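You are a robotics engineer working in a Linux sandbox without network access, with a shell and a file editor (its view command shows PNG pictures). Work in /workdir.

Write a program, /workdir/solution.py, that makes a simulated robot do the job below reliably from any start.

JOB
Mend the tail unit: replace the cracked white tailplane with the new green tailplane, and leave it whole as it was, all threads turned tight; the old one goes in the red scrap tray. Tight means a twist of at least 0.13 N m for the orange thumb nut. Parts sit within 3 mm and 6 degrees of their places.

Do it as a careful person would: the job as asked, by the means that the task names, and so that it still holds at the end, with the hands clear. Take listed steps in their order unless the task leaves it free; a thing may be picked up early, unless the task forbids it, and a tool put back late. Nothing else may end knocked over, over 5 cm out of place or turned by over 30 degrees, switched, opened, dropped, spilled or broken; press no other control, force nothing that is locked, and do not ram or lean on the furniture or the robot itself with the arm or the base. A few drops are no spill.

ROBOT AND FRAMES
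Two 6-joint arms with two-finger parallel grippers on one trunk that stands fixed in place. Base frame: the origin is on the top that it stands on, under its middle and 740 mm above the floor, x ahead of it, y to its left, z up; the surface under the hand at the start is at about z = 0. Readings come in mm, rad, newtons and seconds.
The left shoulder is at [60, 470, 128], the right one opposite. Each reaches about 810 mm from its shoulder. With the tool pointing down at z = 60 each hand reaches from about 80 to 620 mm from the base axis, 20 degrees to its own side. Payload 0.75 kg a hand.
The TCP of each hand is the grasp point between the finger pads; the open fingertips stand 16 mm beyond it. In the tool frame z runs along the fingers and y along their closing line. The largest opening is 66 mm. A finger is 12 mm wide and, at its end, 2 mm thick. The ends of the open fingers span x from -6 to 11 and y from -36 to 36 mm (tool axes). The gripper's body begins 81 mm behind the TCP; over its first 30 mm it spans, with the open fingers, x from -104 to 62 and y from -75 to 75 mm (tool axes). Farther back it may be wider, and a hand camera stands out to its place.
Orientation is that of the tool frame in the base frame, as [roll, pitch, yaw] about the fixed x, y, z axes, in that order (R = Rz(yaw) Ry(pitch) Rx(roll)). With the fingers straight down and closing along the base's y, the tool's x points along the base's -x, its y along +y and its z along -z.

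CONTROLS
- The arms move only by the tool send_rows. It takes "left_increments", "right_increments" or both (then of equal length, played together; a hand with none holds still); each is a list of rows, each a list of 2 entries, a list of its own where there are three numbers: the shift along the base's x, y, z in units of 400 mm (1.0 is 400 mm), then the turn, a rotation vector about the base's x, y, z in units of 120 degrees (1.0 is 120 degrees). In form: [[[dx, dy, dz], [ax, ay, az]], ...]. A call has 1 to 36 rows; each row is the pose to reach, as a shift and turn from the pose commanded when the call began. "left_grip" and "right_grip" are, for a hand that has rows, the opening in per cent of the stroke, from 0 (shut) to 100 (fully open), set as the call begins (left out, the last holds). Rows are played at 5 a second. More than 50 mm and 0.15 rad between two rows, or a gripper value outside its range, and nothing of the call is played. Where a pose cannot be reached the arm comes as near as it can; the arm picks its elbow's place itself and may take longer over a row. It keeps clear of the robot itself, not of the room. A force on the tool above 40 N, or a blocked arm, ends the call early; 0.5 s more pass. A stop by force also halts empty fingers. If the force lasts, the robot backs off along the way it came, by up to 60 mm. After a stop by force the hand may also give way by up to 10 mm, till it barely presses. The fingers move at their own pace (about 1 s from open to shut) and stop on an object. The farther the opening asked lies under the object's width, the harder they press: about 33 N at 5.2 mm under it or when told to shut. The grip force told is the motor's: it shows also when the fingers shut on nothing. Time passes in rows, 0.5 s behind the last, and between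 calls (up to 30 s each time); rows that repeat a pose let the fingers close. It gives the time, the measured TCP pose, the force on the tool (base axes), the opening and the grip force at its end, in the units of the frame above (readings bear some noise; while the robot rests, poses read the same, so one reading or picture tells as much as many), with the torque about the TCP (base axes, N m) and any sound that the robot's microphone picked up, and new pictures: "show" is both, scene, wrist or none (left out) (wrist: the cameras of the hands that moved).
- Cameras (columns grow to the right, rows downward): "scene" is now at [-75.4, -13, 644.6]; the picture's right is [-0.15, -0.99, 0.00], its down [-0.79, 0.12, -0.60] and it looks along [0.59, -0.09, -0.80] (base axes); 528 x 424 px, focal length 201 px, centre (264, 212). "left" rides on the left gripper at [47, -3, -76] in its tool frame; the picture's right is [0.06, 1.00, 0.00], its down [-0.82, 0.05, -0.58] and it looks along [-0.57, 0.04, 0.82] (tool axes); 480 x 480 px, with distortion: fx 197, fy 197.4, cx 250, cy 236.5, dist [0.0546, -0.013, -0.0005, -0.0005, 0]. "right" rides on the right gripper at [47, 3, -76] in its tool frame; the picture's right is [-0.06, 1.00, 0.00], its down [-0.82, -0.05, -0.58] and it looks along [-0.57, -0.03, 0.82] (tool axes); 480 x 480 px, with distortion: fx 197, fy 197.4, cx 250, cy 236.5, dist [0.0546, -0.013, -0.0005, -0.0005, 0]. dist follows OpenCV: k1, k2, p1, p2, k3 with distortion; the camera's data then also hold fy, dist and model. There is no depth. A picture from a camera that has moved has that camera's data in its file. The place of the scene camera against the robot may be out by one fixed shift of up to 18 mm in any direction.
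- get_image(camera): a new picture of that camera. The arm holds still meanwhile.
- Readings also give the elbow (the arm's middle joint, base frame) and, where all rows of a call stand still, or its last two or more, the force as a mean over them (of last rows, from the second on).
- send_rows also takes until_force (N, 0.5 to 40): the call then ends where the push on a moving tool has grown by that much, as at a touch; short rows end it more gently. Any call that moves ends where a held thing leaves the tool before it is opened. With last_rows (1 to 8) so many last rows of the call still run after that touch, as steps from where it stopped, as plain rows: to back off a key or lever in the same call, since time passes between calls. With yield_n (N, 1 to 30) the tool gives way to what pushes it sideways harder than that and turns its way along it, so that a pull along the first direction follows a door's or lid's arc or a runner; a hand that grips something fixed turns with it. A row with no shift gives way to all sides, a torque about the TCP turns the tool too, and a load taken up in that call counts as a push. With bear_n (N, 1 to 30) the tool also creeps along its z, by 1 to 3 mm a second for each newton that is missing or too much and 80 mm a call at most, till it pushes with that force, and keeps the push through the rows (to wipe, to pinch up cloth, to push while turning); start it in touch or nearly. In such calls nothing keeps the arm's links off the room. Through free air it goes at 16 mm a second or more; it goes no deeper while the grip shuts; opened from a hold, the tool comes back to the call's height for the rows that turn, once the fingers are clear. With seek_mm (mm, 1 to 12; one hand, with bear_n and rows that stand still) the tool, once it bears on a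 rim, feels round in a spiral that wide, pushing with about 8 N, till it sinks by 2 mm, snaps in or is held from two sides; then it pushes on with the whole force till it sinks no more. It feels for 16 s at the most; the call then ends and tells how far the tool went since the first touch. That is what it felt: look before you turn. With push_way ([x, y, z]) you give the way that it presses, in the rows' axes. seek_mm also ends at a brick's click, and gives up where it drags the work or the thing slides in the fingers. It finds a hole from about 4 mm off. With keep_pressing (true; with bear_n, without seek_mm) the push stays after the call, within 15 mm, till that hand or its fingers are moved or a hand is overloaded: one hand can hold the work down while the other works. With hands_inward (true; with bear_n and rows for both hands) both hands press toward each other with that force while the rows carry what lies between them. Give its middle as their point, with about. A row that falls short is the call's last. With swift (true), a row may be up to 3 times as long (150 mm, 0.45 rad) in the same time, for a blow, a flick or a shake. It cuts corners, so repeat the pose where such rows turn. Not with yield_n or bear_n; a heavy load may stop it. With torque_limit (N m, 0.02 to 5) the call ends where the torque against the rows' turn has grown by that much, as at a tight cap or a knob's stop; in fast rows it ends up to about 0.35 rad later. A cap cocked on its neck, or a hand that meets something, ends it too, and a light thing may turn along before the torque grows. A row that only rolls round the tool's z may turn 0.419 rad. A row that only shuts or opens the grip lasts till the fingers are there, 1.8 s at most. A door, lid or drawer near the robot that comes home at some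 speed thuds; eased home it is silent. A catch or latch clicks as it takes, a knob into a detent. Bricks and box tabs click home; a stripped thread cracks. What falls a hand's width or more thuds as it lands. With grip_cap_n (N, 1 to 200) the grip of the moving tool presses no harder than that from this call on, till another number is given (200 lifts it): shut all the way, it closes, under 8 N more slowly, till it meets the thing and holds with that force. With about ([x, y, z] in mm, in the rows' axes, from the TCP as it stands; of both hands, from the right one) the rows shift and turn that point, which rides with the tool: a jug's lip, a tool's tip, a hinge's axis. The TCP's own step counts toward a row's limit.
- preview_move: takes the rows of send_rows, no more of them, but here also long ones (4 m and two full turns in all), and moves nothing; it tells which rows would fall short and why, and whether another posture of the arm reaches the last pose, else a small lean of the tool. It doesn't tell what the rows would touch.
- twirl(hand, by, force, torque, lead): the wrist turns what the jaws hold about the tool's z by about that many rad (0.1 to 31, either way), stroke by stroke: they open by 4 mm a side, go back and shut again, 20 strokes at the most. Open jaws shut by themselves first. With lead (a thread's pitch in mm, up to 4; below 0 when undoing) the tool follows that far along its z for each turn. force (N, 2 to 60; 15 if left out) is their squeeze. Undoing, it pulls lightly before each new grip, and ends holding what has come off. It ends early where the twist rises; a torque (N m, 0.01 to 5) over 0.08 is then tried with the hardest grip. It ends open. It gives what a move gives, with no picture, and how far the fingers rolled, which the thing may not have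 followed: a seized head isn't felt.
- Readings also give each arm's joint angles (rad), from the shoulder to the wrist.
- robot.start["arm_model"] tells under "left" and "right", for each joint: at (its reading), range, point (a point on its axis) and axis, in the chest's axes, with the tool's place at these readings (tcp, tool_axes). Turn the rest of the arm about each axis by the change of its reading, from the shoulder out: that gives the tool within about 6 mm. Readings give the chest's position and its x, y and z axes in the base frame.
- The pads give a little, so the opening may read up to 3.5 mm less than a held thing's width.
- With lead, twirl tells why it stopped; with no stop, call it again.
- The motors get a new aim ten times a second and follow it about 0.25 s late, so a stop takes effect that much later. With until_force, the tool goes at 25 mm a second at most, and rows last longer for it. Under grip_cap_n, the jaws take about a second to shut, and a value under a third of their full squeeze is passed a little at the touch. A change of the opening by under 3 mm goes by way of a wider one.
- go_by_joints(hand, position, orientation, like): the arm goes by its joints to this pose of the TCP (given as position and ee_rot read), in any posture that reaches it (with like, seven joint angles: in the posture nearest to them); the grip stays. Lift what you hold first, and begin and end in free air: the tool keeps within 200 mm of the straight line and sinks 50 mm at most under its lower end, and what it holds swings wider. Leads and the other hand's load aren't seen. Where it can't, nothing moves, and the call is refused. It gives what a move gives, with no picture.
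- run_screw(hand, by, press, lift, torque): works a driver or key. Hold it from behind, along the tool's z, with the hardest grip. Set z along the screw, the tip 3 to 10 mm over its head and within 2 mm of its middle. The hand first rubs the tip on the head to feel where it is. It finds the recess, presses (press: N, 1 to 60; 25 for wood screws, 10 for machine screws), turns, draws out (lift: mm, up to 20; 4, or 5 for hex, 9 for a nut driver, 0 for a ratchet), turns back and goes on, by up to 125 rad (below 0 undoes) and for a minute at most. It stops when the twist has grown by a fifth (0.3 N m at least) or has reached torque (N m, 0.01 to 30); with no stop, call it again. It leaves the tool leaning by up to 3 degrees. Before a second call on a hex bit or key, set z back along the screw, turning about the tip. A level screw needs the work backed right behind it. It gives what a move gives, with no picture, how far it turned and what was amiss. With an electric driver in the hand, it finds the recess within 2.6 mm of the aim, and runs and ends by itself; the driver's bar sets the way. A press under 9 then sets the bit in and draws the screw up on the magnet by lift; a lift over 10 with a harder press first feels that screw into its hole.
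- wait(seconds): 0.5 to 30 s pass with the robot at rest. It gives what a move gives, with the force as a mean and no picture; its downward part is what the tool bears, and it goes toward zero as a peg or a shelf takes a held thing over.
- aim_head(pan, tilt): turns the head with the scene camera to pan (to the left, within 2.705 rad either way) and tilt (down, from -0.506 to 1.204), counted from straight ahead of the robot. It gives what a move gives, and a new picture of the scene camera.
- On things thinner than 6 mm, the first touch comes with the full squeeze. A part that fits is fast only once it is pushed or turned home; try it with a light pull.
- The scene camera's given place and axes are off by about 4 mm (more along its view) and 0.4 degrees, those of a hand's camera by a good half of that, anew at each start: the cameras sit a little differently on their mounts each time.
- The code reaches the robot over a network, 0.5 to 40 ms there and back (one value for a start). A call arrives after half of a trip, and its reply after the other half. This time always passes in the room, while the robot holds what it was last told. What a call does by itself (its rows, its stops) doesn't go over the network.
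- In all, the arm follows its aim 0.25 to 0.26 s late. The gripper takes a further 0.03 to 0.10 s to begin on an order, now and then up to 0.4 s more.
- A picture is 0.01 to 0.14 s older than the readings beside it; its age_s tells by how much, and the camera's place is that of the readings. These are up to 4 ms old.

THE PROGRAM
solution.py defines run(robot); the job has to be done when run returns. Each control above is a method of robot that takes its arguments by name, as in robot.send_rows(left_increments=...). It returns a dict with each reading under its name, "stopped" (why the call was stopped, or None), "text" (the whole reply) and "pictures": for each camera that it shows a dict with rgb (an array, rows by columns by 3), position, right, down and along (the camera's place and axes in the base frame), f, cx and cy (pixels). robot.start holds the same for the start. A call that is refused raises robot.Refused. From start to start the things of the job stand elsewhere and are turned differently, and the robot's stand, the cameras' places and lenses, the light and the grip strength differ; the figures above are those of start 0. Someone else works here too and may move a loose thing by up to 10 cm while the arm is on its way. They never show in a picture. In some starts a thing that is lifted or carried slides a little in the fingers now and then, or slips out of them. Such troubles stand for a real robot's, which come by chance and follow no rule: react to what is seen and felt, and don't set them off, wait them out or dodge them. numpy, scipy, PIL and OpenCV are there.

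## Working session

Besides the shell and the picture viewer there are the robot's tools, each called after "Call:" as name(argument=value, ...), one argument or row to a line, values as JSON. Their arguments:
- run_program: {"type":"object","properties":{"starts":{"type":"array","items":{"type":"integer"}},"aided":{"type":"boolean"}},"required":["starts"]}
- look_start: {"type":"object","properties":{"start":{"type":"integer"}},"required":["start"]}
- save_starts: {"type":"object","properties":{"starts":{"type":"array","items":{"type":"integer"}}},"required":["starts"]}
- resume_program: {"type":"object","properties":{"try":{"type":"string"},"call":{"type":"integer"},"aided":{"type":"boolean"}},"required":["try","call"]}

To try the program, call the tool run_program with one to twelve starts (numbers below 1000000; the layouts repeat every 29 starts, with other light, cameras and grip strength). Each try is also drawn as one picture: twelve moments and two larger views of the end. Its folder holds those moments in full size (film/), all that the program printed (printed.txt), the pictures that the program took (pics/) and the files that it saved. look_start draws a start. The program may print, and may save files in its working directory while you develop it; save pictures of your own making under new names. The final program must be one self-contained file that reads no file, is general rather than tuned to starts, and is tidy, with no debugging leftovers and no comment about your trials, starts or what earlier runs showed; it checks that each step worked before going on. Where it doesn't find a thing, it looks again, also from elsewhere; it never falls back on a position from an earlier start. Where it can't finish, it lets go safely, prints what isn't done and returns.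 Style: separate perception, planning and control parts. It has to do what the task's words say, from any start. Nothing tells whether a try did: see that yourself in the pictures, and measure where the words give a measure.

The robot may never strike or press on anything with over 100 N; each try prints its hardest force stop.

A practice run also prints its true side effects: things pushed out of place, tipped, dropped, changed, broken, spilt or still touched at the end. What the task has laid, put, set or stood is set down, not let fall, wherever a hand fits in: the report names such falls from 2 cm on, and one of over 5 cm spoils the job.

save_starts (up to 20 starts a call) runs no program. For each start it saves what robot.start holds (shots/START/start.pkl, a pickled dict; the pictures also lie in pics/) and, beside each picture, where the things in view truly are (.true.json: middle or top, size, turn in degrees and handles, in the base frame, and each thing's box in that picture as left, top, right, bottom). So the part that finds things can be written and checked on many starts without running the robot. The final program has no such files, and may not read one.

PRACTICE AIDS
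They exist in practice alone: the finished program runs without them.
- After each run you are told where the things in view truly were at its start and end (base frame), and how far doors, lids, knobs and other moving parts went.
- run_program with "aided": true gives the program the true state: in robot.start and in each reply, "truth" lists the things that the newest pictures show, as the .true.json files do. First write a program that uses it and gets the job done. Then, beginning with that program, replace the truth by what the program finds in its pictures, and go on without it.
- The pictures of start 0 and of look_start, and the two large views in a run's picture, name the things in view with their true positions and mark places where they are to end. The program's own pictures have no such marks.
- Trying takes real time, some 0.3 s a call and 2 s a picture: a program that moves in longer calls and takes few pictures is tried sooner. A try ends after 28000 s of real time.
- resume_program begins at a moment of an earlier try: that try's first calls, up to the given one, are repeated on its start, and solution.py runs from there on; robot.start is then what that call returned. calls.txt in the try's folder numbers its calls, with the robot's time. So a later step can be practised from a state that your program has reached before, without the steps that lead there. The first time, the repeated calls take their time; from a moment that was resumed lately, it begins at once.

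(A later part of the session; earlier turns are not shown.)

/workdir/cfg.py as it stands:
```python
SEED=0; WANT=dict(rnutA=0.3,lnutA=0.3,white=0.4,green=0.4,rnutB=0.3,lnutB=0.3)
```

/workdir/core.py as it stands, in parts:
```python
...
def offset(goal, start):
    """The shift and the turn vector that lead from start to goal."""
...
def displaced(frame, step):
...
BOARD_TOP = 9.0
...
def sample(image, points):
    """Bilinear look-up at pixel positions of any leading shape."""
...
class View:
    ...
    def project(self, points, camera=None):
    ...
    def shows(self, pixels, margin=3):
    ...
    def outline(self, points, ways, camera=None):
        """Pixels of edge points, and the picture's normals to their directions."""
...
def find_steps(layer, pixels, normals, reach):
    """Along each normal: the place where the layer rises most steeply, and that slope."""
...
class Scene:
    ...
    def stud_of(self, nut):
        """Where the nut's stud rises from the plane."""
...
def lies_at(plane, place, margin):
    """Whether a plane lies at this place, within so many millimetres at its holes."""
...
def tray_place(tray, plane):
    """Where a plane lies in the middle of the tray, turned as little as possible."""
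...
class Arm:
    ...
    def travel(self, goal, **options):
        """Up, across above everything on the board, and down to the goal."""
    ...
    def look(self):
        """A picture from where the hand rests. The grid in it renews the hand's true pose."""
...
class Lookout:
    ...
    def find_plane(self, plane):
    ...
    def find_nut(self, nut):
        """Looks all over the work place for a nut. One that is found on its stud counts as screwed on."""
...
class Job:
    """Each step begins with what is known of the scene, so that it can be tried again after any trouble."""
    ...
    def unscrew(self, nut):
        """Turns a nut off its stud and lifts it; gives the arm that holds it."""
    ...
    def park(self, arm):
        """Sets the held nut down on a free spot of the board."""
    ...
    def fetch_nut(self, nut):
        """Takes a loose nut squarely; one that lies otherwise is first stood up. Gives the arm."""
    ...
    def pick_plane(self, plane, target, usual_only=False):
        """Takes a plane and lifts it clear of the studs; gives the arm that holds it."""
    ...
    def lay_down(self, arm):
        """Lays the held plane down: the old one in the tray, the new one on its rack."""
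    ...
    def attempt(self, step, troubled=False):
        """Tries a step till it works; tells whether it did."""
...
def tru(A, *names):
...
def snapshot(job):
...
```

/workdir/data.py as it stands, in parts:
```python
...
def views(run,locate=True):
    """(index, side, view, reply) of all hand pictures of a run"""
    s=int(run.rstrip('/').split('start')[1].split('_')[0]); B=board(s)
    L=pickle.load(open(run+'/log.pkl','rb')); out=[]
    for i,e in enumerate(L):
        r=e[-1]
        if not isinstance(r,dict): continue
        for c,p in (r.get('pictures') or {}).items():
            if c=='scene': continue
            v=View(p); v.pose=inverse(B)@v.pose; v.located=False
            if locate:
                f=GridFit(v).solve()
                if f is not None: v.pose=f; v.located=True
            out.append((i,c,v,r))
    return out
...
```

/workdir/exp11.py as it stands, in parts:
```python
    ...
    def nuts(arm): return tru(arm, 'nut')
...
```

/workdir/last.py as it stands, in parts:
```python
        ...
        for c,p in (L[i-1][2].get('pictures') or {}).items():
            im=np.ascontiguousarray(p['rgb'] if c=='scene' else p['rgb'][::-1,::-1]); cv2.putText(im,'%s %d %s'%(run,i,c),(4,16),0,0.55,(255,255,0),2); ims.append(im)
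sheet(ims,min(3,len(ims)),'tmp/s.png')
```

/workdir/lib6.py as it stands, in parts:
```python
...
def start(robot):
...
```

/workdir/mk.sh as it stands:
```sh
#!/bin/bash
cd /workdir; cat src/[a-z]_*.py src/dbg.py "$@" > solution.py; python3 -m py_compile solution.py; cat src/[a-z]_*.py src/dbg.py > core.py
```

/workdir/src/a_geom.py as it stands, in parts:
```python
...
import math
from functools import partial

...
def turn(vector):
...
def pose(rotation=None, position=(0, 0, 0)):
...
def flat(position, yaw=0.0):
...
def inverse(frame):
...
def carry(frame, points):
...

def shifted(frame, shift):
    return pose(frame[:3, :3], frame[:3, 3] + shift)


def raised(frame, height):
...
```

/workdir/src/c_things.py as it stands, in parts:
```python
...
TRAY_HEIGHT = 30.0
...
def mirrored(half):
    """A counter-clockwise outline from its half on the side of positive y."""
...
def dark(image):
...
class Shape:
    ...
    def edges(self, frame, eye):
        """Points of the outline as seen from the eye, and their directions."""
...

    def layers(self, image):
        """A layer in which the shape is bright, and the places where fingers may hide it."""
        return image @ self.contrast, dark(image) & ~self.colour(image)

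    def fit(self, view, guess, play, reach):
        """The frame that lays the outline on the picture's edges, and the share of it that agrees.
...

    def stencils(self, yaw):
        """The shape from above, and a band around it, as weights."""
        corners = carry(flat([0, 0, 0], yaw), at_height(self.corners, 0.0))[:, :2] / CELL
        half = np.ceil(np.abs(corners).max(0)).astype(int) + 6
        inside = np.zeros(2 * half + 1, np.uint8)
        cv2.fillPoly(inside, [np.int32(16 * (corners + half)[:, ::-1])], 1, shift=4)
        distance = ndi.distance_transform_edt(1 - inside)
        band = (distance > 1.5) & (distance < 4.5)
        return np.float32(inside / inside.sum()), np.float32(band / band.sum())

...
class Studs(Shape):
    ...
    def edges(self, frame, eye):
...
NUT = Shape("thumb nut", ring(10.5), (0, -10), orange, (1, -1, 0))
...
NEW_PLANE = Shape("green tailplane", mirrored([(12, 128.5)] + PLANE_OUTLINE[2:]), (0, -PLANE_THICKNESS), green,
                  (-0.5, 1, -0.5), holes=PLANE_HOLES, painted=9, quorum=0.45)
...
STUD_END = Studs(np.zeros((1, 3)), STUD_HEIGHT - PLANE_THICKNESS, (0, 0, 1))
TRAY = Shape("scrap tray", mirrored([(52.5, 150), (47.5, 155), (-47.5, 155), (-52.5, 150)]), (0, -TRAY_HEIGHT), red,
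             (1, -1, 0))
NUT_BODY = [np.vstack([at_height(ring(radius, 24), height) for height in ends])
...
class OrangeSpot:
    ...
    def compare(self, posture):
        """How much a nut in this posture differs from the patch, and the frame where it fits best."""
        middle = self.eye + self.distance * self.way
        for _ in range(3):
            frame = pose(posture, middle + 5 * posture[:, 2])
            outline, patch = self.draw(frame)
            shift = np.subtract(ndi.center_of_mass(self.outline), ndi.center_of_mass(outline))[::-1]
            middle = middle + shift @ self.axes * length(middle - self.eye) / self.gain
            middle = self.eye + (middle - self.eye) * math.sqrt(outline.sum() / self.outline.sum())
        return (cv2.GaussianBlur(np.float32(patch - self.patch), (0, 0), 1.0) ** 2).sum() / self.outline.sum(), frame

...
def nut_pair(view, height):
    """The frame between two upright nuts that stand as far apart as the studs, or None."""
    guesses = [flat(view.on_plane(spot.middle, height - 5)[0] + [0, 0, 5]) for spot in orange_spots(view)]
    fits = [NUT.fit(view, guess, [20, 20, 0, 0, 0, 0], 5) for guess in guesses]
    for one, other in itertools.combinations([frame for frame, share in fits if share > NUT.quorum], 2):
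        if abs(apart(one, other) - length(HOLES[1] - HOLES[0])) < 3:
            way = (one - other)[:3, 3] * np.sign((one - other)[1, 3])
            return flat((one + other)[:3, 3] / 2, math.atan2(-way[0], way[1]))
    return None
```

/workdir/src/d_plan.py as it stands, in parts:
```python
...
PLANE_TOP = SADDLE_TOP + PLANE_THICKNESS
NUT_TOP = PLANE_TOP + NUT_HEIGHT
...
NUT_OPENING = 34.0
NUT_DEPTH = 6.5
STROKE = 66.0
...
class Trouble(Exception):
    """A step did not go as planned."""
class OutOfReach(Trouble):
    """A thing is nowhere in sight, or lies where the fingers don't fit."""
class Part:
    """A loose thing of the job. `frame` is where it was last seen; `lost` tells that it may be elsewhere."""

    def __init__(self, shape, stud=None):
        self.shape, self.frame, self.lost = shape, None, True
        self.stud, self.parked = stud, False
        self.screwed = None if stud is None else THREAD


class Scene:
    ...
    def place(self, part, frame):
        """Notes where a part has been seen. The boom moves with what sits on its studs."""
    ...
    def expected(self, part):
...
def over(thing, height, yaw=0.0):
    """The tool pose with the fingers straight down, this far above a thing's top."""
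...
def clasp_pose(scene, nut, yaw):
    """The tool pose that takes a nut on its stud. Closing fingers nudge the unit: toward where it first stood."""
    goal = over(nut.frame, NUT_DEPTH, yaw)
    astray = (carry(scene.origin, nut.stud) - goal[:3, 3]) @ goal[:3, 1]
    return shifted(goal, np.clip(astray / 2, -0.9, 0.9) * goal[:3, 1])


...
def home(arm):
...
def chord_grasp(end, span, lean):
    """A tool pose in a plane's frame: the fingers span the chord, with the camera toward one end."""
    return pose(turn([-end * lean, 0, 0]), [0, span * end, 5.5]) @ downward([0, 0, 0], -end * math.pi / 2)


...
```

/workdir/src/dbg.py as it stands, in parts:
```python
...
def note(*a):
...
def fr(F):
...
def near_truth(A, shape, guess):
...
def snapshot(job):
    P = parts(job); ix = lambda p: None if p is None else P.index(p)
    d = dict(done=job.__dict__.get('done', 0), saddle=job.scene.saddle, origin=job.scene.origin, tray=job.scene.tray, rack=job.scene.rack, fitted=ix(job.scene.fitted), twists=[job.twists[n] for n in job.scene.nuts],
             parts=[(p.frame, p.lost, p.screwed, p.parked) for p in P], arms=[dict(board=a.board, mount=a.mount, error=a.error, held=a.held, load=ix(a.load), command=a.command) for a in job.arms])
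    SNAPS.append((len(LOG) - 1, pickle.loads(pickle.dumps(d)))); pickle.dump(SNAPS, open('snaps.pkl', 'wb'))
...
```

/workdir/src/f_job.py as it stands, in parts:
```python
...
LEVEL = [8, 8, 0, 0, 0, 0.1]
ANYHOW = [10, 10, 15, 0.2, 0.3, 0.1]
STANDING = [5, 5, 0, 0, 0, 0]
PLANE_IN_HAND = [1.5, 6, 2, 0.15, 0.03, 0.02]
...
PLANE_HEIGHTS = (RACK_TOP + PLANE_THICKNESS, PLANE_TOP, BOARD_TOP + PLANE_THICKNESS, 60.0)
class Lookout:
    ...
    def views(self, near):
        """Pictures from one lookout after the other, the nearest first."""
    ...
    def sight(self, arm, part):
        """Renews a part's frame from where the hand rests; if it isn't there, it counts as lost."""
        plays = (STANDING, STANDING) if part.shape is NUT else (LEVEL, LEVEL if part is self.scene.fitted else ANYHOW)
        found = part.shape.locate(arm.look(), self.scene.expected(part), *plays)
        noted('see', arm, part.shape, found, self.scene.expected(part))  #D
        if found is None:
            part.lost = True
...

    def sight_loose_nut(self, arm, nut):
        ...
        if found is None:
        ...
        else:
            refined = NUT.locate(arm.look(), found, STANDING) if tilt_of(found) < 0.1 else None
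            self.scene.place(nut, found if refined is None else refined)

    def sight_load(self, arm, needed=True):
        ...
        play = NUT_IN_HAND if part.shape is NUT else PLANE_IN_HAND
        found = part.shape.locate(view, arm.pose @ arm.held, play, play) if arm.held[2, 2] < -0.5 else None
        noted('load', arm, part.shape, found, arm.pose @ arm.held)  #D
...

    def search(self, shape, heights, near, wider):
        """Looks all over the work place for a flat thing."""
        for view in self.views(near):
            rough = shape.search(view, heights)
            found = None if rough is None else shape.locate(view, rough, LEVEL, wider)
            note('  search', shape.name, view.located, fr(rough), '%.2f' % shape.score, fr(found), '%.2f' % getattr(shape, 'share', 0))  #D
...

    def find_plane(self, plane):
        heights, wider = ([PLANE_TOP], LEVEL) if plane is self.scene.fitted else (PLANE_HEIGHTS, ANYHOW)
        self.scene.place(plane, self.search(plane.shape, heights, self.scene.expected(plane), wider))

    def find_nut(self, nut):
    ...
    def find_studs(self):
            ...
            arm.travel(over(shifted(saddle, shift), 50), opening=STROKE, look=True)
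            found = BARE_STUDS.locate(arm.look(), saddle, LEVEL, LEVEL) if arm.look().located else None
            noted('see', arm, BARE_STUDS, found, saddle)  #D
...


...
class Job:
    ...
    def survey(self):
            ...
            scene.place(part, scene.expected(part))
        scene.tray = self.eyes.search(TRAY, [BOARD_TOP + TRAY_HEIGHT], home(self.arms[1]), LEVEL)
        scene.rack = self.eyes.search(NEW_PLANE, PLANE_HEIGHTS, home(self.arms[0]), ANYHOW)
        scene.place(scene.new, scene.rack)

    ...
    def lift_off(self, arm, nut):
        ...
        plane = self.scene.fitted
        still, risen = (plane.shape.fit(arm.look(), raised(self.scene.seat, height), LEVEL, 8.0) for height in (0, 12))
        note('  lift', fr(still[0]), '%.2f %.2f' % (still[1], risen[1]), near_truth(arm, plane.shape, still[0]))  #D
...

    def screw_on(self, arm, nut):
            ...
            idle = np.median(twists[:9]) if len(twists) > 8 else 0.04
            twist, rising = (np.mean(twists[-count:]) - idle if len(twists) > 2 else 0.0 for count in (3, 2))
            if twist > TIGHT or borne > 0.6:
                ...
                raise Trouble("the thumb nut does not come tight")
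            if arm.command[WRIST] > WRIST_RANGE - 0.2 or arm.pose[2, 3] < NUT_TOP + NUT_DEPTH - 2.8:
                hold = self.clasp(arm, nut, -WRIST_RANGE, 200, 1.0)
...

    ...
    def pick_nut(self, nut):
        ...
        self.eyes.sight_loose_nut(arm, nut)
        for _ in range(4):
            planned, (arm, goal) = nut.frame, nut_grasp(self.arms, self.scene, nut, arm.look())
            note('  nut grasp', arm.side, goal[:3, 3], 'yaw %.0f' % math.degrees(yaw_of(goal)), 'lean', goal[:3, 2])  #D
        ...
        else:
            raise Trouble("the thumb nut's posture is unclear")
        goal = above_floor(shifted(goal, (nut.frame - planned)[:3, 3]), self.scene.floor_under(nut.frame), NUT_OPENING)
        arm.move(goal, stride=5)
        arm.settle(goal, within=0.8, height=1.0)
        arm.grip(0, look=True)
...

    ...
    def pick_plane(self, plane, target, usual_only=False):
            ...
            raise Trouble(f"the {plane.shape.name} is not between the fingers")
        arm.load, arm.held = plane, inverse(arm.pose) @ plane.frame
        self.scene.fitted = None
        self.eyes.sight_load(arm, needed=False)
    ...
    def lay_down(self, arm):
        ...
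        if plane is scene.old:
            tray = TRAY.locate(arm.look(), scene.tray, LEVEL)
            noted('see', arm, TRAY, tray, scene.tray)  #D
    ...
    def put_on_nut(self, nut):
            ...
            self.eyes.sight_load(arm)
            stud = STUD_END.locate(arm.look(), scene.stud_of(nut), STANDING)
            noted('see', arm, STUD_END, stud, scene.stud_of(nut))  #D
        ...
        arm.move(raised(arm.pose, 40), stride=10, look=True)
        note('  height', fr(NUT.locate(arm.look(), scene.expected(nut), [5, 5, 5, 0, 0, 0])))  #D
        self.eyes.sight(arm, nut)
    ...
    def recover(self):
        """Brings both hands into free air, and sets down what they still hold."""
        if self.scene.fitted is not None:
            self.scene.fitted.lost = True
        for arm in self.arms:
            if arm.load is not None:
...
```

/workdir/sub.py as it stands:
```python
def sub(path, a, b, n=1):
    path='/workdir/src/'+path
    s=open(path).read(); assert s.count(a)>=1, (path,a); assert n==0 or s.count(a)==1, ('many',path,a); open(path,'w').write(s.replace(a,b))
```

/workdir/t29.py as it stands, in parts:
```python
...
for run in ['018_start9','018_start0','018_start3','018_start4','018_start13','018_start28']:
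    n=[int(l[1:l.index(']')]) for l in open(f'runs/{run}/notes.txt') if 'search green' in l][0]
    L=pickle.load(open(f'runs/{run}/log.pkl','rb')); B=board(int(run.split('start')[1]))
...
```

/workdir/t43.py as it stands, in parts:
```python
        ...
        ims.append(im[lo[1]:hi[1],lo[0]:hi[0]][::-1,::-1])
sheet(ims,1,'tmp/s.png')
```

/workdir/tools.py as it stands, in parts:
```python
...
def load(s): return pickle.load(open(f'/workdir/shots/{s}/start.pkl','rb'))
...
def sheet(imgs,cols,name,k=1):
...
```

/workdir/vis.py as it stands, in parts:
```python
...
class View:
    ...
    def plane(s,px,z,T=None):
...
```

```bash
cd /workdir && df -h . | tail -1; du -sh runs; cp -r src old/src_v2; python3 - <<'E'
from sub import sub
sub('a_geom.py','from functools import partial','from functools import lru_cache, partial')
s=open('/workdir/src/c_things.py').read()
a=s.index('    def layers(self, image):\n        """A layer'); b=s.index('    def stencils(')
s=s[:a]+'''    @lru_cache(maxsize=16)
    def layers(self, view):
        """A layer in which the shape is bright, and the places where fingers may hide it."""
        return view.image @ self.contrast, np.float32(dark(view.image) & ~self.colour(view.image))

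    def trace(self, view, frame, reach):
        """Seeks the outline in a picture. Gives a function that tells for any frame nearby how many pixels
        its outline lies off the edges found, and for each point whether it is clear, and whether in sight."""
        layer, hidden = self.layers(view)
        points, ways = self.edges(frame, view.pose[:3, 3])
        pixels, normals = view.outline(points, ways)
        found, slope = find_steps(layer, pixels, normals, reach)
        visible = view.shows(pixels) & (sample(hidden, pixels + 2 * normals) < 0.5)
        local = carry(inverse(frame), points)
        return lambda trial: ((found - view.project(carry(trial, local))) * normals).sum(1), visible & (slope > 4), visible

    def fit(self, views, guess, play, reach=None):
        """The frame that lays the outline on the pictures' edges, and the share of it that agrees.

        `play` tells how far each shift and turn (in the guess's axes) may differ from the guess.
        """
        play, step, widest = np.maximum(play, [0.01] * 3 + [1e-4] * 3), np.zeros(6), reach or self.REACH
        for reach in (widest, (widest + 3) / 2, 3.0, 2.5):
            gauges, clear, visible = zip(*(self.trace(view, stepped(guess, step), reach) for view in views))
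            clear, visible = np.concatenate(clear), np.concatenate(visible)
            if clear.sum() < 20:
                return guess, 0.0

            def misfit(trial):
                frame = stepped(guess, trial)
                return np.r_[np.concatenate([gauge(frame) for gauge in gauges]) * clear, 0.3 * trial / play]

            result = least_squares(misfit, step, loss="soft_l1" if reach > 3 else "cauchy", f_scale=reach / 6,
                                   x_scale=np.minimum(play, [1, 1, 1, 0.02, 0.02, 0.02]), max_nfev=12)
            step = result.x
        return stepped(guess, step), (clear & (np.abs(result.fun[:-6]) < 0.9)).sum() / max(visible.sum(), 30)

    @lru_cache(maxsize=16)
    def evidence(self, view):
        """An image that is 1 on the shape's colour, -1 elsewhere, and 0 on the fingers."""
        colour = self.colour(view.image)
        return np.float32(colour) - (~colour & ~view.hidden)

    def parting(self, view, frame, steps, blur):
        """For each step from the frame: how well the outline there parts the shape from the rest."""
        points, ways = (values[::2] for values in self.edges(frame, view.pose[:3, 3]))
        normals = blur * view.outline(points, ways)[1]
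        moved = carry(inverse(frame), points) @ turn(steps[:, 3:]).transpose(0, 2, 1) + steps[:, None, :3]
        pixels, soft = view.project(carry(frame, moved)), cv2.GaussianBlur(self.evidence(view), (0, 0), 0.7 * blur)
        return ((sample(soft, pixels + normals) - sample(soft, pixels - normals)) * view.shows(pixels)).sum(1)

    def match(self, views, guess, play):
        """Like fit, but it first narrows in on the shape from a wide spread of trial frames."""
        chance, limit = np.random.default_rng(0), 3 * np.array(play, float)
        steps = chance.normal(0, play, (600, 6))
        for blur in np.geomspace(8, 1, 14):
            best = steps[np.argsort(-sum(self.parting(view, guess, steps, blur) for view in views))[:40]]
            steps = best.mean(0) + 0.25 * chance.normal(size=(300, len(best))) @ (best - best.mean(0))
            steps = np.clip(steps, -limit, limit)
        return self.fit(views, stepped(guess, best.mean(0)), play, 5.0)

    def locate(self, views, guess, play, wider=None):
        """The shape's frame near the guess, or None. Where it fits badly, it is given the wider play."""
        frame, share = self.fit(views, guess, play)
        if share < 0.85 and wider is not None:
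            matched = self.match(views, guess, wider)
            self.alt = (share, matched[1])  #D
            frame, share = matched if matched[1] > share + 0.08 else (frame, share)
        self.share = share  #D
        return frame if share >= self.quorum else None

'''+s[b:]
s=s.replace('''    def layers(self, image):
        return 16 * np.sqrt(np.minimum(image @ self.contrast, 150)), np.zeros(image.shape[:2])

    def evidence(self, view):
        return self.layers(view.image)[0]''','''    def layers(self, view):
        return self.evidence(view), np.zeros(view.image.shape[:2])

    def evidence(self, view):
        return 16 * np.sqrt(np.minimum(view.image @ self.contrast, 150))''')
s=s.replace('''mirrored([(52.5, 150), (47.5, 155), (-47.5, 155), (-52.5, 150)]), (0, -TRAY_HEIGHT), red,
             (1, -1, 0))''','''mirrored([(52, 148), (46, 154), (-46, 154), (-52, 148)]), (0, -25), red, (1, -1, 0),
             quorum=0.5)''')
s=s.replace('NUT.fit(view, guess,','NUT.fit([view], guess,')
open('/workdir/src/c_things.py','w').write(s)
sub('a_geom.py','''def shifted(frame, shift):''','''def stepped(frame, step):
    """A frame shifted and turned in its own axes."""
    return frame @ pose(turn(step[3:]), step[:3])


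def shifted(frame, shift):''')
sub('d_plan.py','''    """A loose thing of the job. `frame` is where it was last seen; `lost` tells that it may be elsewhere."""

    def __init__(self, shape, stud=None):
        self.shape, self.frame, self.lost = shape, None, True
''','''    """A loose thing of the job.

    `frame` is where it was last seen; `lost` tells that it may be elsewhere; `views` show it from several sides.
    """

    def __init__(self, shape, stud=None):
        self.shape, self.frame, self.lost, self.views = shape, None, True, []
''')
f='f_job.py'
sub(f,"found = part.shape.locate(arm.look(), self.scene.expected(part), *plays)","found = part.shape.locate(part.views + [arm.look()], self.scene.expected(part), *plays)")
sub(f,"NUT.locate(arm.look(), found, STANDING)","NUT.locate([arm.look()], found, STANDING)")
sub(f,"part.shape.locate(view, arm.pose @ arm.held, play, play)","part.shape.locate([view], arm.pose @ arm.held, play, play)")
sub(f,"BARE_STUDS.locate(arm.look(), saddle","BARE_STUDS.locate([arm.look()], saddle")
sub(f,"plane.shape.fit(arm.look(), raised(self.scene.seat, height), LEVEL, 8.0)","plane.shape.fit([arm.look()], raised(self.scene.seat, height), LEVEL)")
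sub(f,"TRAY.locate(arm.look(), scene.tray, LEVEL)","TRAY.locate([arm.look()], scene.tray, LEVEL, LEVEL)")
sub(f,"STUD_END.locate(arm.look(), scene","STUD_END.locate([arm.look()], scene")
sub(f,"fr(NUT.locate(arm.look(), scene","fr(NUT.locate([arm.look()], scene")
sub(f,'''    def search(self, shape, heights, near, wider):
        """Looks all over the work place for a flat thing."""''','''    def search(self, shape, heights, near):
        """Looks all over the work place for a thing that lies level at one of these heights."""''')
sub(f,"shape.locate(view, rough, LEVEL, wider)","shape.locate([view], rough, LEVEL, LEVEL)")
sub(f,'''        heights, wider = ([PLANE_TOP], LEVEL) if plane is self.scene.fitted else (PLANE_HEIGHTS, ANYHOW)
        self.scene.place(plane, self.search(plane.shape, heights, self.scene.expected(plane), wider))
''','''        """Looks all over the work place for a plane. One that is loose may lie aslant, so it takes several views."""
        shape, plane.views, guesses = plane.shape, [], []
        if plane is self.scene.fitted:
            return self.scene.place(plane, self.search(shape, [PLANE_TOP], self.scene.seat))
        for view in self.views(plane.frame):
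            rough = shape.search(view, PLANE_HEIGHTS) if view.located else None
            note('  rough', shape.name, view.located, fr(rough), '%.2f' % getattr(shape, 'score', 0))  #D
            if rough is not None:
                plane.views.append(view)
                guesses += [rough, rough @ flat([0, 0, 0], math.pi)]
            if len(plane.views) >= 3 and rough is not None:
                fits = [shape.match(plane.views, guess, FALLEN) for guess in guesses]
                found, share = max(fits, key=lambda fit: fit[1])
                note('  found', fr(found), np.array([f[1] for f in fits]), [near_truth(a, shape, found) for a in self.arms])  #D
                if share >= shape.quorum:
                    return self.scene.place(plane, found)
        raise OutOfReach(f"the {shape.name} is nowhere in sight")
''')
sub(f,"self.eyes.search(TRAY, [BOARD_TOP + TRAY_HEIGHT], home(self.arms[1]), LEVEL)","self.eyes.search(TRAY, [BOARD_TOP + TRAY_HEIGHT], home(self.arms[1]))")
sub(f,"self.eyes.search(NEW_PLANE, PLANE_HEIGHTS, home(self.arms[0]), ANYHOW)","self.eyes.search(NEW_PLANE, PLANE_HEIGHTS[:1], home(self.arms[0]))")
sub(f,"STANDING = [5","FALLEN = [10, 15, 15, 0.25, 0.4, 0.1]\nSTANDING = [5")
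sub(f,"ANYHOW = [10, 10, 15, 0.2, 0.3, 0.1]","LYING = [8, 8, 4, 0.05, 0.1, 0.1]")
sub(f,"else ANYHOW)","else LYING)")
sub(f,"        arm.load, arm.held = plane, inverse(arm.pose) @ plane.frame\n","        arm.load, arm.held, plane.views = plane, inverse(arm.pose) @ plane.frame, []\n")
sub(f,'''        if self.scene.fitted is not None:
            self.scene.fitted.lost = True
''','''        self.scene.old.lost = self.scene.new.lost = True
''')
# deeper grips
sub('d_plan.py','NUT_DEPTH = 6.5','NUT_DEPTH = 3.5\nLOWEST_CLASP = PLANE_TOP + 20.5')
sub('d_plan.py',"    goal = over(nut.frame, NUT_DEPTH, yaw)\n","    goal = over(nut.frame, max(NUT_DEPTH, LOWEST_CLASP - nut.frame[2, 3]), yaw)\n")
sub(f,"arm.pose[2, 3] < NUT_TOP + NUT_DEPTH - 2.8","arm.pose[2, 3] < LOWEST_CLASP - 2.8")
sub('d_plan.py',"[0, span * end, 5.5]","[0, span * end, 0]")
sub(f,"for count in (3, 2))","for count in (4, 2))")
sub(f,"if len(twists) > 2 else 0.0","if len(twists) > 3 else 0.0")
sub(f,'''        for _ in range(4):
            planned,''','''        for _ in range(3):
            planned,''')
sub(f,'''                break
        else:
            raise Trouble("the thumb nut's posture is unclear")
        goal = above''','''                break
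        goal = above''')
E
grep -n "ANYHOW" src/*.py; sed -i 's/parts=\[(p.frame, p.lost/parts=[(p.frame, p.lost/' src/dbg.py; ./mk.sh full.py
```

```text
/dev/vda        252G  6.5G   75G   8% /
4.3G	runs
```

```bash
cd /workdir && cat > stress.py <<'E'
import zlib
def experiment(robot):
    rng = np.random.default_rng(zlib.crc32(robot.start['pictures']['left']['rgb'].tobytes()) + SEED)
    job = Job(robot); sc = job.scene; steps = job.steps(); job.done = 0
    global print
    say = print; print = lambda *a: None
    def do(step, troubled=False):
        ok = job.attempt(step, troubled); snapshot(job); return ok
    def drop(arm, a, b, lowa, lowb):
        u = rng.random()
        if u < 0.2: F = pose(a[:3, :3], [*a[:2, 3], rng.uniform(lowa, 170)])
        elif u < 0.8 or lowb is None:
            F = displaced(a, offset(b, a) * rng.random()); F[2, 3] = 170
        else: F = pose(b[:3, :3], [*b[:2, 3], rng.uniform(lowb, 170)])
        goal = F @ inverse(arm.held) if arm.load.shape is not NUT else over(F, 4)
        arm.travel(goal)
        arm.play([arm.command], opening=arm.opening + 8); arm.play([arm.command] * 3, opening=0)
        note('DROP', arm.load.shape.name, F[:3, 3]); snapshot(job)
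    def result(ok):
        a = job.arms[0]; a.seen = None; a.reply['pictures'] = {}; a.look()
        note('RESULT', ok, tru(a, 'boom', 'tray'), a.reply['clock'])
        return ok
    for name, step in steps[:3]:
        do(step); job.done += 1
    for k in range(N_WHITE):
        box = []
        if not do(lambda: box.append(job.pick_plane(sc.old, tray_place(sc.tray, sc.expected(sc.old))))): return
        drop(box[0], sc.seat, tray_place(sc.tray, sc.seat), 110, None)
        if not result(do(job.scrap_old_plane, True)): return
    do(job.scrap_old_plane); job.done = 6
    def rerack():
        if sc.new.lost: job.eyes.find_plane(sc.new)
        if not lies_at(sc.new.frame, sc.rack, 12): job.lay_down(job.pick_plane(sc.new, sc.rack))
        if not lies_at(sc.new.frame, sc.rack, 12): raise Trouble('not on rack')
    for k in range(N_GREEN):
        box = []
        if not do(lambda: box.append(job.pick_plane(sc.new, sc.seat, usual_only=True))): return
        drop(box[0], sc.rack, sc.seat, 50, 110)
        if not result(do(rerack, True)): return
    if not do(job.fit_new_plane): return
    job.done = 7
    for k in range(N_NUT):
        nut = sc.nuts[k % 2]; box = []
        def get():
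            if nut.lost: job.eyes.find_nut(nut)
            box.append(job.fetch_nut(nut))
        if not do(get): return
        drop(box[0], flat([-35, 220 * box[0].sign, 23]), flat(sc.stud_of(nut)[:3, 3] + [14, 0, 0]), 40, 125)
        def back():
            if nut.lost: job.eyes.find_nut(nut)
            if nut.screwed is not None: job.park(job.unscrew(nut))
            else: job.park(job.fetch_nut(nut))
        if not result(do(back, True)): return
    say('all done')
E
cat > sres.py <<'E'
import sys,glob,re
for d in sorted(glob.glob('runs/'+sys.argv[1]+'*')):
    print(d[5:]); cur=''
    for l in open(d+'/notes.txt'):
        l=re.sub(r' +',' ',l.strip()).replace('.0,',',').replace('.0]',']').replace("'",'').replace('[ ','[')
        if 'DROP' in l: cur='  '+re.sub(r'\.\d*','',l).replace('DROP ','').replace(' tailplane','').replace('thumb ','')
        elif 'found' in l and '->' not in cur: cur+=' -> '+re.search(r'\[\(.*?\)|\[None.*?\)|$',l).group(0)
        elif 'hunt' in l and 'None' not in l and '->' not in cur: cur+=' -> '+re.sub(r'\.\d*','',l.split('] [')[1]+']')
        elif 'TROUBLE' in l: cur+=' !'+l.split()[0]+' '.join(l.split('TROUBLE')[1].split()[-4:])[:30]
        elif 'RESULT' in l:
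            m=re.search(r'boom, \[(.*?), (.*?),.*?\], (.*?),',l)
            print(cur,'=>',l.split()[2],'boom',*(m.groups() if m else ())); cur=''
    if cur: print(cur,'END')
E
echo "SEED=0; N_WHITE=3; N_GREEN=3; N_NUT=4" > cfg.py; ./mk.sh cfg.py stress.py
```

```text
(no output)
```

Call:
run_program(
  starts=[42,45,32,33,43,44],
  aided=true,
)

```text
start 42: the program ran to its end; ended at 1383 s after 679 calls; force stops 0; side effects: none; picture: runs/029_start42/film.png
truly, at the start (base frame, mm): new green tailplane middle [345.0, 300.0, 33.0], turned -90.0 degrees; orange thumb nut middle [270.0, 76.0, 93.0], turned -90.0 degrees; orange thumb nut middle [270.0, 24.0, 93.0], turned -90.0 degrees; cracked white tailplane middle [270.0, 50.0, 82.0], turned -90.0 degrees; tail scrap top [365.0, -185.0, 13.0], turned -90.0 degrees; red scrap tray middle [365.0, -185.0, 24.0], turned -90.0 degrees; tail boom middle [276.0, 50.0, 78.0], turned -90.0 degrees; tail repair board middle [290.0, 50.0, 15.0], turned -90.0 degrees; tail leaflet middle [553.0, 39.0, 133.0], turned -87.0 degrees
truly, at the end (base frame, mm): new green tailplane middle [269.0, 54.0, 83.0], turned 93.0 degrees; orange thumb nut middle [256.0, 340.0, 16.0], turned -23.0 degrees; orange thumb nut middle [255.0, 270.0, 16.0], turned -22.0 degrees; cracked white tailplane middle [363.0, -183.0, 17.0], turned -90.0 degrees; tail scrap top [366.0, -184.0, 13.0], turned -90.0 degrees; red scrap tray middle [366.0, -184.0, 24.0], turned -90.0 degrees; tail boom middle [276.0, 55.0, 78.0], turned -87.0 degrees; tail repair board middle [290.0, 50.0, 15.0], turned -90.0 degrees; tail leaflet middle [553.0, 39.0, 133.0], turned -87.0 degrees; blue cloth middle [334.0,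 766.0, 22.0], its own corners [[234.0, 796.0, 5.0], [270.0, 679.0, 5.0], [424.0, 691.0, 41.0], [359.0, 856.0, 5.0]], 32% lying open; yellow cloth middle [142.0, 760.0, 18.0], its own corners [[66.0, 870.0, 5.0], [56.0, 691.0, 5.0], [220.0, 676.0, 20.0], [215.0, 846.0, 5.0]], 38% lying open
all done

start 45: the program ran to its end; ended at 1145 s after 569 calls; force stops 0; side effects: none; picture: runs/029_start45/film.png
truly, at the start (base frame, mm): new green tailplane middle [295.0, 250.0, 33.0], turned -90.0 degrees; orange thumb nut middle [220.0, 26.0, 93.0], turned -90.0 degrees; orange thumb nut middle [220.0, -26.0, 93.0], turned -90.0 degrees; cracked white tailplane middle [220.0, 0.0, 82.0], turned -90.0 degrees; tail scrap top [315.0, -235.0, 13.0], turned -90.0 degrees; tail leaflet middle [500.0, -47.0, 133.0], turned -89.0 degrees; red scrap tray middle [315.0, -235.0, 24.0], turned -90.0 degrees; tail boom middle [226.0, 0.0, 78.0], turned -90.0 degrees; tail repair board middle [240.0, 0.0, 15.0], turned -90.0 degrees
truly, at the end (base frame, mm): new green tailplane middle [220.0, 1.0, 83.0], turned 91.0 degrees; orange thumb nut middle [205.0, 221.0, 16.0], turned -123.0 degrees; orange thumb nut middle [204.0, -219.0, 16.0], turned 157.0 degrees; cracked white tailplane middle [316.0, -233.0, 17.0], turned 90.0 degrees; tail scrap top [316.0, -234.0, 13.0], turned -90.0 degrees; tail boom middle [227.0, 0.0, 78.0], turned -90.0 degrees; tail repair board middle [240.0, 0.0, 15.0], turned -90.0 degrees; red scrap tray middle [316.0, -234.0, 24.0], turned -90.0 degrees; tail leaflet middle [500.0, -47.0, 133.0], turned -89.0 degrees
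all done

start 32: the program ran to its end; ended at 638 s after 233 calls; force stops 0; side effects: none; picture: runs/029_start32/film.png
truly, at the start (base frame, mm): new green tailplane middle [395.0, 200.0, 33.0], turned -90.0 degrees; orange thumb nut middle [320.0, -24.0, 93.0], turned -90.0 degrees; orange thumb nut middle [320.0, -76.0, 93.0], turned -90.0 degrees; cracked white tailplane middle [320.0, -50.0, 82.0], turned -90.0 degrees; tail scrap top [415.0, -285.0, 13.0], turned -90.0 degrees; tail boom middle [326.0, -50.0, 78.0], turned -90.0 degrees; tail repair board middle [340.0, -50.0, 15.0], turned -90.0 degrees; red scrap tray middle [415.0, -285.0, 24.0], turned -90.0 degrees; tail leaflet middle [598.0, -34.0, 133.0], turned -92.0 degrees
truly, at the end (base frame, mm): new green tailplane middle [395.0, 200.0, 33.0], turned -90.0 degrees; orange thumb nut middle [304.0, -340.0, 16.0], turned -158.0 degrees; orange thumb nut middle [306.0, -270.0, 16.0], turned -155.0 degrees; cracked white tailplane middle [378.0, -96.0, 76.0], turned -115.0 degrees; tail scrap top [415.0, -285.0, 13.0], turned -90.0 degrees; tail boom middle [327.0, -52.0, 78.0], turned -91.0 degrees; tail repair board middle [340.0, -50.0, 15.0], turned -90.0 degrees; red scrap tray middle [415.0, -285.0, 24.0], turned -90.0 degrees; tail leaflet middle [598.0, -34.0, 133.0], turned -92.0 degrees

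start 33: the program ran to its end; ended at 490 s after 201 calls; force stops 0; side effects: tail old is still touched; picture: runs/029_start33/film.png
truly, at the start (base frame, mm): new green tailplane middle [395.0, 300.0, 33.0], turned -90.0 degrees; orange thumb nut middle [320.0, 76.0, 93.0], turned -90.0 degrees; orange thumb nut middle [320.0, 24.0, 93.0], turned -90.0 degrees; cracked white tailplane middle [320.0, 50.0, 82.0], turned -90.0 degrees; tail scrap top [415.0, -185.0, 13.0], turned -90.0 degrees; red scrap tray middle [415.0, -185.0, 24.0], turned -90.0 degrees; tail boom middle [326.0, 50.0, 78.0], turned -90.0 degrees; tail repair board middle [340.0, 50.0, 15.0], turned -90.0 degrees; tail leaflet middle [599.0, 86.0, 133.0], turned -90.0 degrees
truly, at the end (base frame, mm): new green tailplane middle [395.0, 300.0, 33.0], turned -90.0 degrees; orange thumb nut middle [306.0, 341.0, 16.0], turned -66.0 degrees; orange thumb nut middle [306.0, 271.0, 16.0], turned -47.0 degrees; cracked white tailplane middle [349.0, -13.0, 62.0], turned -108.0 degrees; tail scrap top [415.0, -185.0, 13.0], turned -90.0 degrees; tail repair board middle [340.0, 50.0, 15.0], turned -90.0 degrees; tail boom middle [330.0, 55.0, 78.0], turned -91.0 degrees; red scrap tray middle [415.0, -185.0, 24.0], turned -90.0 degrees; tail leaflet middle [599.0, 86.0, 133.0], turned -90.0 degrees

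start 43: the program ran to its end; ended at 1044 s after 514 calls; force stops 0; side effects: tail old was dropped, not set down; picture: runs/029_start43/film.png
truly, at the start (base frame, mm): new green tailplane middle [345.0, 250.0, 33.0], turned -90.0 degrees; orange thumb nut middle [270.0, 26.0, 93.0], turned -90.0 degrees; orange thumb nut middle [270.0, -26.0, 93.0], turned -90.0 degrees; cracked white tailplane middle [270.0, 0.0, 82.0], turned -90.0 degrees; tail scrap top [365.0, -235.0, 13.0], turned -90.0 degrees; tail boom middle [276.0, 0.0, 78.0], turned -90.0 degrees; red scrap tray middle [365.0, -235.0, 24.0], turned -90.0 degrees; tail repair board middle [290.0, 0.0, 15.0], turned -90.0 degrees; tail leaflet middle [556.0, -58.0, 133.0], turned -90.0 degrees
truly, at the end (base frame, mm): new green tailplane middle [270.0, 1.0, 83.0], turned 90.0 degrees; orange thumb nut middle [270.0, 104.0, 93.0], turned -22.0 degrees; orange thumb nut middle [254.0, -219.0, 16.0], turned -157.0 degrees; cracked white tailplane middle [368.0, -226.0, 17.0], turned -97.0 degrees; tail scrap top [364.0, -235.0, 13.0], turned -90.0 degrees; tail boom middle [277.0, 1.0, 78.0], turned -90.0 degrees; tail repair board middle [290.0, 0.0, 15.0], turned -90.0 degrees; red scrap tray middle [364.0, -235.0, 24.0], turned -90.0 degrees; tail leaflet middle [556.0, -58.0, 133.0], turned -90.0 degrees

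start 44: the program ran to its end; ended at 1561 s after 669 calls; force stops 0; side effects: none; picture: runs/029_start44/film.png
truly, at the start (base frame, mm): new green tailplane middle [345.0, 250.0, 33.0], turned -90.0 degrees; orange thumb nut middle [270.0, 26.0, 93.0], turned -90.0 degrees; orange thumb nut middle [270.0, -26.0, 93.0], turned -90.0 degrees; cracked white tailplane middle [270.0, 0.0, 82.0], turned -90.0 degrees; tail scrap top [365.0, -235.0, 13.0], turned -90.0 degrees; red scrap tray middle [365.0, -235.0, 24.0], turned -90.0 degrees; tail boom middle [276.0, 0.0, 78.0], turned -90.0 degrees; tail repair board middle [290.0, 0.0, 15.0], turned -90.0 degrees; tail leaflet middle [554.0, 45.0, 133.0], turned -89.0 degrees
truly, at the end (base frame, mm): new green tailplane middle [281.0, -16.0, 80.0], turned 128.0 degrees; orange thumb nut middle [239.0, 234.0, 16.0], turned -179.0 degrees; orange thumb nut middle [262.0, -226.0, 16.0], turned 158.0 degrees; cracked white tailplane middle [367.0, -234.0, 17.0], turned 91.0 degrees; tail scrap top [367.0, -234.0, 13.0], turned -88.0 degrees; tail boom middle [273.0, 30.0, 78.0], turned -93.0 degrees; tail repair board middle [290.0, 0.0, 15.0], turned -90.0 degrees; red scrap tray middle [367.0, -234.0, 24.0], turned -88.0 degrees; tail leaflet middle [554.0, 45.0, 133.0], turned -89.0 degrees
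```

```bash
cd /workdir; python3 sres.py 029
```

```text
029_start32
  [114] white [20 -102 170 ] -> [([55, -114, 44], -75, 13) => True boom -13 -2 -91
  [147] white [-19 -2 135] -> [([38, -46, 76], -115, 110) ![159]the fingers dont fit ![178]is nowhere in sight ![192]the fingers dont fit ![203]the fingers dont fit ![216]the fingers dont fit ![225]the fingers dont fit ![233]the fingers dont fit => False boom -13 -2 -91
029_start33
  [128] white [3 -46 170 ] -> [([9, -63, 62], -108, 44) ![140]the fingers dont fit ![148]the fingers dont fit ![156]the fingers dont fit ![164]the fingers dont fit ![172]the fingers dont fit ![182]the fingers dont fit ![201]not between the fingers => False boom -10 5 -91
029_start42
  [108] white [8 -68 170 ] -> [([7, -67, 60], -108, 43) => True boom -14 4 -87
  [146] white [60 -198 170 ] -> [([62, -200, 30], -90, 6) => True boom -14 4 -87
  [184] white [-18 -1 170 ] -> [([28, -12, 72], -84, 160) => True boom -14 4 -87
  [221] green [-15 17 170 ] -> [([40, 49, 61], -114, 23) => True boom -14 4 -87
  [257] green [-10 34 170 ] -> [([34, 50, 60], -98, 155) => True boom -14 4 -87
  [293] green [-20 3 165] -> [([27, -2, 75], 99, 159) => True boom -14 4 -87
  [399] nut [-33 208 170 ] -> -42 244 19 ] => True boom -14 4 -87
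  [466] nut [-30 189 170 ] -> -28 205 23 ] => True boom -14 4 -87
  [526] nut [-4 -22 134] -> -7 -27 114] => True boom -14 5 -87
  [608] nut [-22 133 170 ] -> -180 176 19 ] ![616]where it was expected => True boom -14 5 -87
029_start43
  [109] white [24 -108 170 ] -> [([64, -125, 42], -71, 13) => True boom -13 1 -90
  [143] white [43 -156 170 ] -> [([44, -154, 43], -91, 0) => True boom -13 1 -90
  [175] white [64 -209 170 ] -> [([78, -226, 17], -97, 0) => True boom -13 1 -90
  [197] green [55 249 121 ] -> [([55, 254, 33], -89, 0) => True boom -13 1 -90
  [222] green [5 84 170 ] -> [([2, 92, 56], -71, 39) ![236]not between the fingers => True boom -13 1 -90
  [272] green [-0 64 170 ] -> [([23, 75, 49], -86, 164) => True boom -13 1 -90
  [328] nut [-13 -77 170 ] -> -10 -73 109] => True boom -13 1 -90
  [381] nut [-35 220 130] -> -63 363 23 ] => True boom -13 1 -90
  [431] nut [-35 -220 60] -> -31 -223 23 ] => True boom -13 1 -90
  [465] nut [-18 106 170 ] -> -14 101 78] ![474]the fingers dont fit ![483]the fingers dont fit ![492]the fingers dont fit ![499]the fingers dont fit ![504]the fingers dont fit ![509]the fingers dont fit ![514]the fingers dont fit => False boom -13 1 -90
029_start44
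  [117] white [1 -54 170 ] -> [([5, -71, 50], -109, 163) => True boom -12 -24 -95
  [150] white [-8 -29 170 ] -> [([10, -76, 66], 66, 135) => True boom -11 -24 -93
  [193] white [6 -66 170 ] -> [([-1, -97, 61], 63, 134) ![202]the fingers dont fit ![211]the fingers dont fit ![220]the fingers dont fit ![229]the fingers dont fit ![238]the fingers dont fit => True boom -10 -23 -91
  [281] green [-8 39 170 ] -> [([5, 54, 47], -70, 163) ![298]now the measured one => True boom -17 30 -93
  [336] green [47 224 170 ] -> [([-48, 227, 26], 93, 7) => True boom -17 30 -93
  [374] green [29 163 170 ] -> [([16, 177, 23], -87, 26) => True boom -17 30 -93
 ![428]lie on the saddle -> [([-17, -20, 85], -75, 12) ![450]now the measured one ![497]lie on the saddle ![537]are not in sight ![575]lie on the saddle ![622]lie on the saddle ![670]lie on the saddle END
029_start45
  [117] white [46 -164 170 ] -> [([78, -168, 32], -81, 173) => True boom -13 0 -90
  [151] white [50 -175 170 ] -> [([62, -181, 31], 84, 174) => True boom -13 0 -90
  [184] white [38 -144 170 ] -> [([39, -142, 43], 89, 180) => True boom -13 0 -90
  [221] green [55 249 169] -> [([53, 256, 33], -92, 0) => True boom -13 0 -90
  [241] green [-12 26 170 ] -> [([48, 41, 65], -112, 144) => True boom -13 0 -90
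  [280] green [-20 -0 157] -> [([26, -4, 76], 86, 166) => True boom -13 0 -90
  [347] nut [-20 -119 170 ] -> -26 -121 93] ![354]the fingers dont fit ![359]the fingers dont fit => True boom -13 0 -90
  [390] nut [-25 154 170 ] -> -20 153 23 ] => True boom -13 0 -90
  [443] nut [-33 -209 170 ] -> -15 -195 19 ] => True boom -13 0 -90
  [507] nut [-6 26 143] -> -12 41 135] ![516]the fingers dont fit ![534]not between the fingers => True boom -13 0 -90
```

```bash
cd /workdir && grep -h "see green\|see white" runs/029_start45/notes.txt | sed 's/  */ /g' | tail -12 | cut -c1-140; grep -h "plane grasp\|found" runs/029_start33/notes.txt runs/029_start32/notes.txt| sed 's/  */ /g' | awk 'NR>2 && NR<8 || NR>26 && NR<31' | cut -c1-170; python3 - <<'E'
from data import *
ims=[]
def grab(run,pat,k):
    L=pickle.load(open('runs/'+run+'/log.pkl','rb'))
    for p,j in zip(pat,k):
        i=[int(l[1:l.index(']')]) for l in open('runs/'+run+'/notes.txt') if p in l][j]
        for c,q in L[i-1][2]['pictures'].items():
            im=np.ascontiguousarray(q['rgb'][::-1,::-1]); cv2.putText(im,'%s %d %s'%(run,i,c),(4,16),0,0.55,(255,255,0),2); ims.append(im)
grab('029_start45',['see green','see green','search green'],[0,-2,-1])
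grab('029_start33',['rough'],[1]); grab('029_start32',['rough'],[4]); grab('029_start44',['rough'],[-1])
sheet(ims,3,'tmp/s.png')
E
```

```text
[233] see green l [ 52.44 255.39 35.89] [-0.1 -0.9 -2.2] d [-0. 0. -0.2] share 1.00 ([53.0, 256.0, 33.0], -92.0, 0)
[253] see green l [46.06 42.22 67.85] [-44.5 36.4 155.2] d [ 0.1 0.1 -0. ] share 0.95 ([48.0, 41.0, 65.0], -112.0, 144)
[255] see green l [46.29 42.14 67.41] [-44.5 36.4 155.2] d [ 0.2 -0.1 -0.4] share 0.91 ([48.0, 41.0, 65.0], -112.0, 144)
[266] see green l [ 54.4 249.89 36. ] [-0. 0. -0.3] d [-0.8 0.6 -0. ] share 0.98 ([55.0, 250.0, 33.0], 90.0, 180)
[270] see green l [ 54.5 249.92 36. ] [-0. 0. -0.3] d [ 0.1 0. -0. ] share 1.00 ([55.0, 250.0, 33.0], 90.0, 180)
[272] see green l [ 54.47 249.92 36. ] [-0. 0. -0.3] d [-0. -0. -0.] share 1.00 ([55.0, 250.0, 33.0], 90.0, 180)
[296] see green l [26.39 -5.15 79.51] [-0.5 13.7 -4.1] d [ 0. 0.2 -0. ] share 0.96 ([26.0, -4.0, 76.0], 86.0, 166)
[298] see green l [26.4 -5.03 79.51] [-0.5 13.7 -4.1] d [ 0. 0.1 -0. ] share 0.95 ([26.0, -4.0, 76.0], 86.0, 166)
[310] see green l [ 53.62 250.03 36. ] [ 0. 0. -0.4] d [-1.5 0.7 -0. ] share 1.00 ([54.0, 251.0, 33.0], 90.0, 180)
[316] see green l [ 53.63 250.23 36. ] [ 0. 0. -0.4] d [ 0. 0.2 -0. ] share 1.00 ([54.0, 251.0, 33.0], 90.0, 180)
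[318] see green l [ 53.58 250.2 35.99] [-0. 0. -0.4] d [-0.1 -0. -0. ] share 1.00 ([54.0, 251.0, 33.0], 90.0, 180)
[331] see green l [-20.4 0.08 86. ] [-0. -0. 0.2] d [-0.1 0.2 -0. ] share 0.91 ([-20.0, 0.0, 83.0], 90.0, 180)
[140] found [ 15.87 -61.54 -14.36] [-23.11 -60.69 -10.57] [0.32 0.35 0.35 0.46 0.37 0.36] [([9.0, -63.0, 62.0], -108.0, 44), ([9.0, -63.0, 62.0], -108.0, 44)]
[140] plane grasp right [ 39.56 -80.54 19.23] [-105.86 105.86 35.67] cost 16.40 crowd 0.0
[148] found [ 13.36 -68.31 -11.82] [-23.76 -60.67 -10.23] [0.38 0.4 0.37 0.38 0.34 0.38] [([9.0, -63.0, 62.0], -108.0, 44), ([9.0, -63.0, 62.0], -108.0, 44)]
[148] plane grasp right [ 36.5 -80.22 17.63] [-105.86 105.86 35.67] cost 15.63 crowd 0.0
[156] found [ 15.02 -58.91 7.3 ] [-83.35 22.8 142.43] [0.28 0.35 0.37 0.32 0.19 0.27] [([9.0, -63.0, 62.0], -108.0, 44), ([9.0, -63.0, 62.0], -108.0, 44)]
[174] found [157.02 -61.7 44.26] [ 35.04 8.38 -174.34] [0.21 0.23 0.21 0.2 0.31 0.28] [([38.0, -46.0, 76.0], -115.0, 110), ([38.0, -46.0, 76.0], -115.0, 110)]
[175] found [155.38 -62.87 52.77] [ 15.31 14.55 -175.72] [0.18 0.22 0.23 0.18 0.31 0.3 0.29 0.24] [([38.0, -46.0, 76.0], -115.0, 110), ([38.0, -46.0, 76.0], -115.0, 110)]
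[192] found [ 51.88 -61.56 15.47] [-45.99 -58.04 -21.89] [0.32 0.3 0.36 0.28 0.38 0.42] [([38.0, -46.0, 76.0], -115.0, 110), ([38.0, -46.0, 76.0], -115.0, 110)]
[192] plane grasp right [ 0.63 -70.3 0.21] [-119.66 119.66 15.04] cost 19.45 crowd 10.3
```

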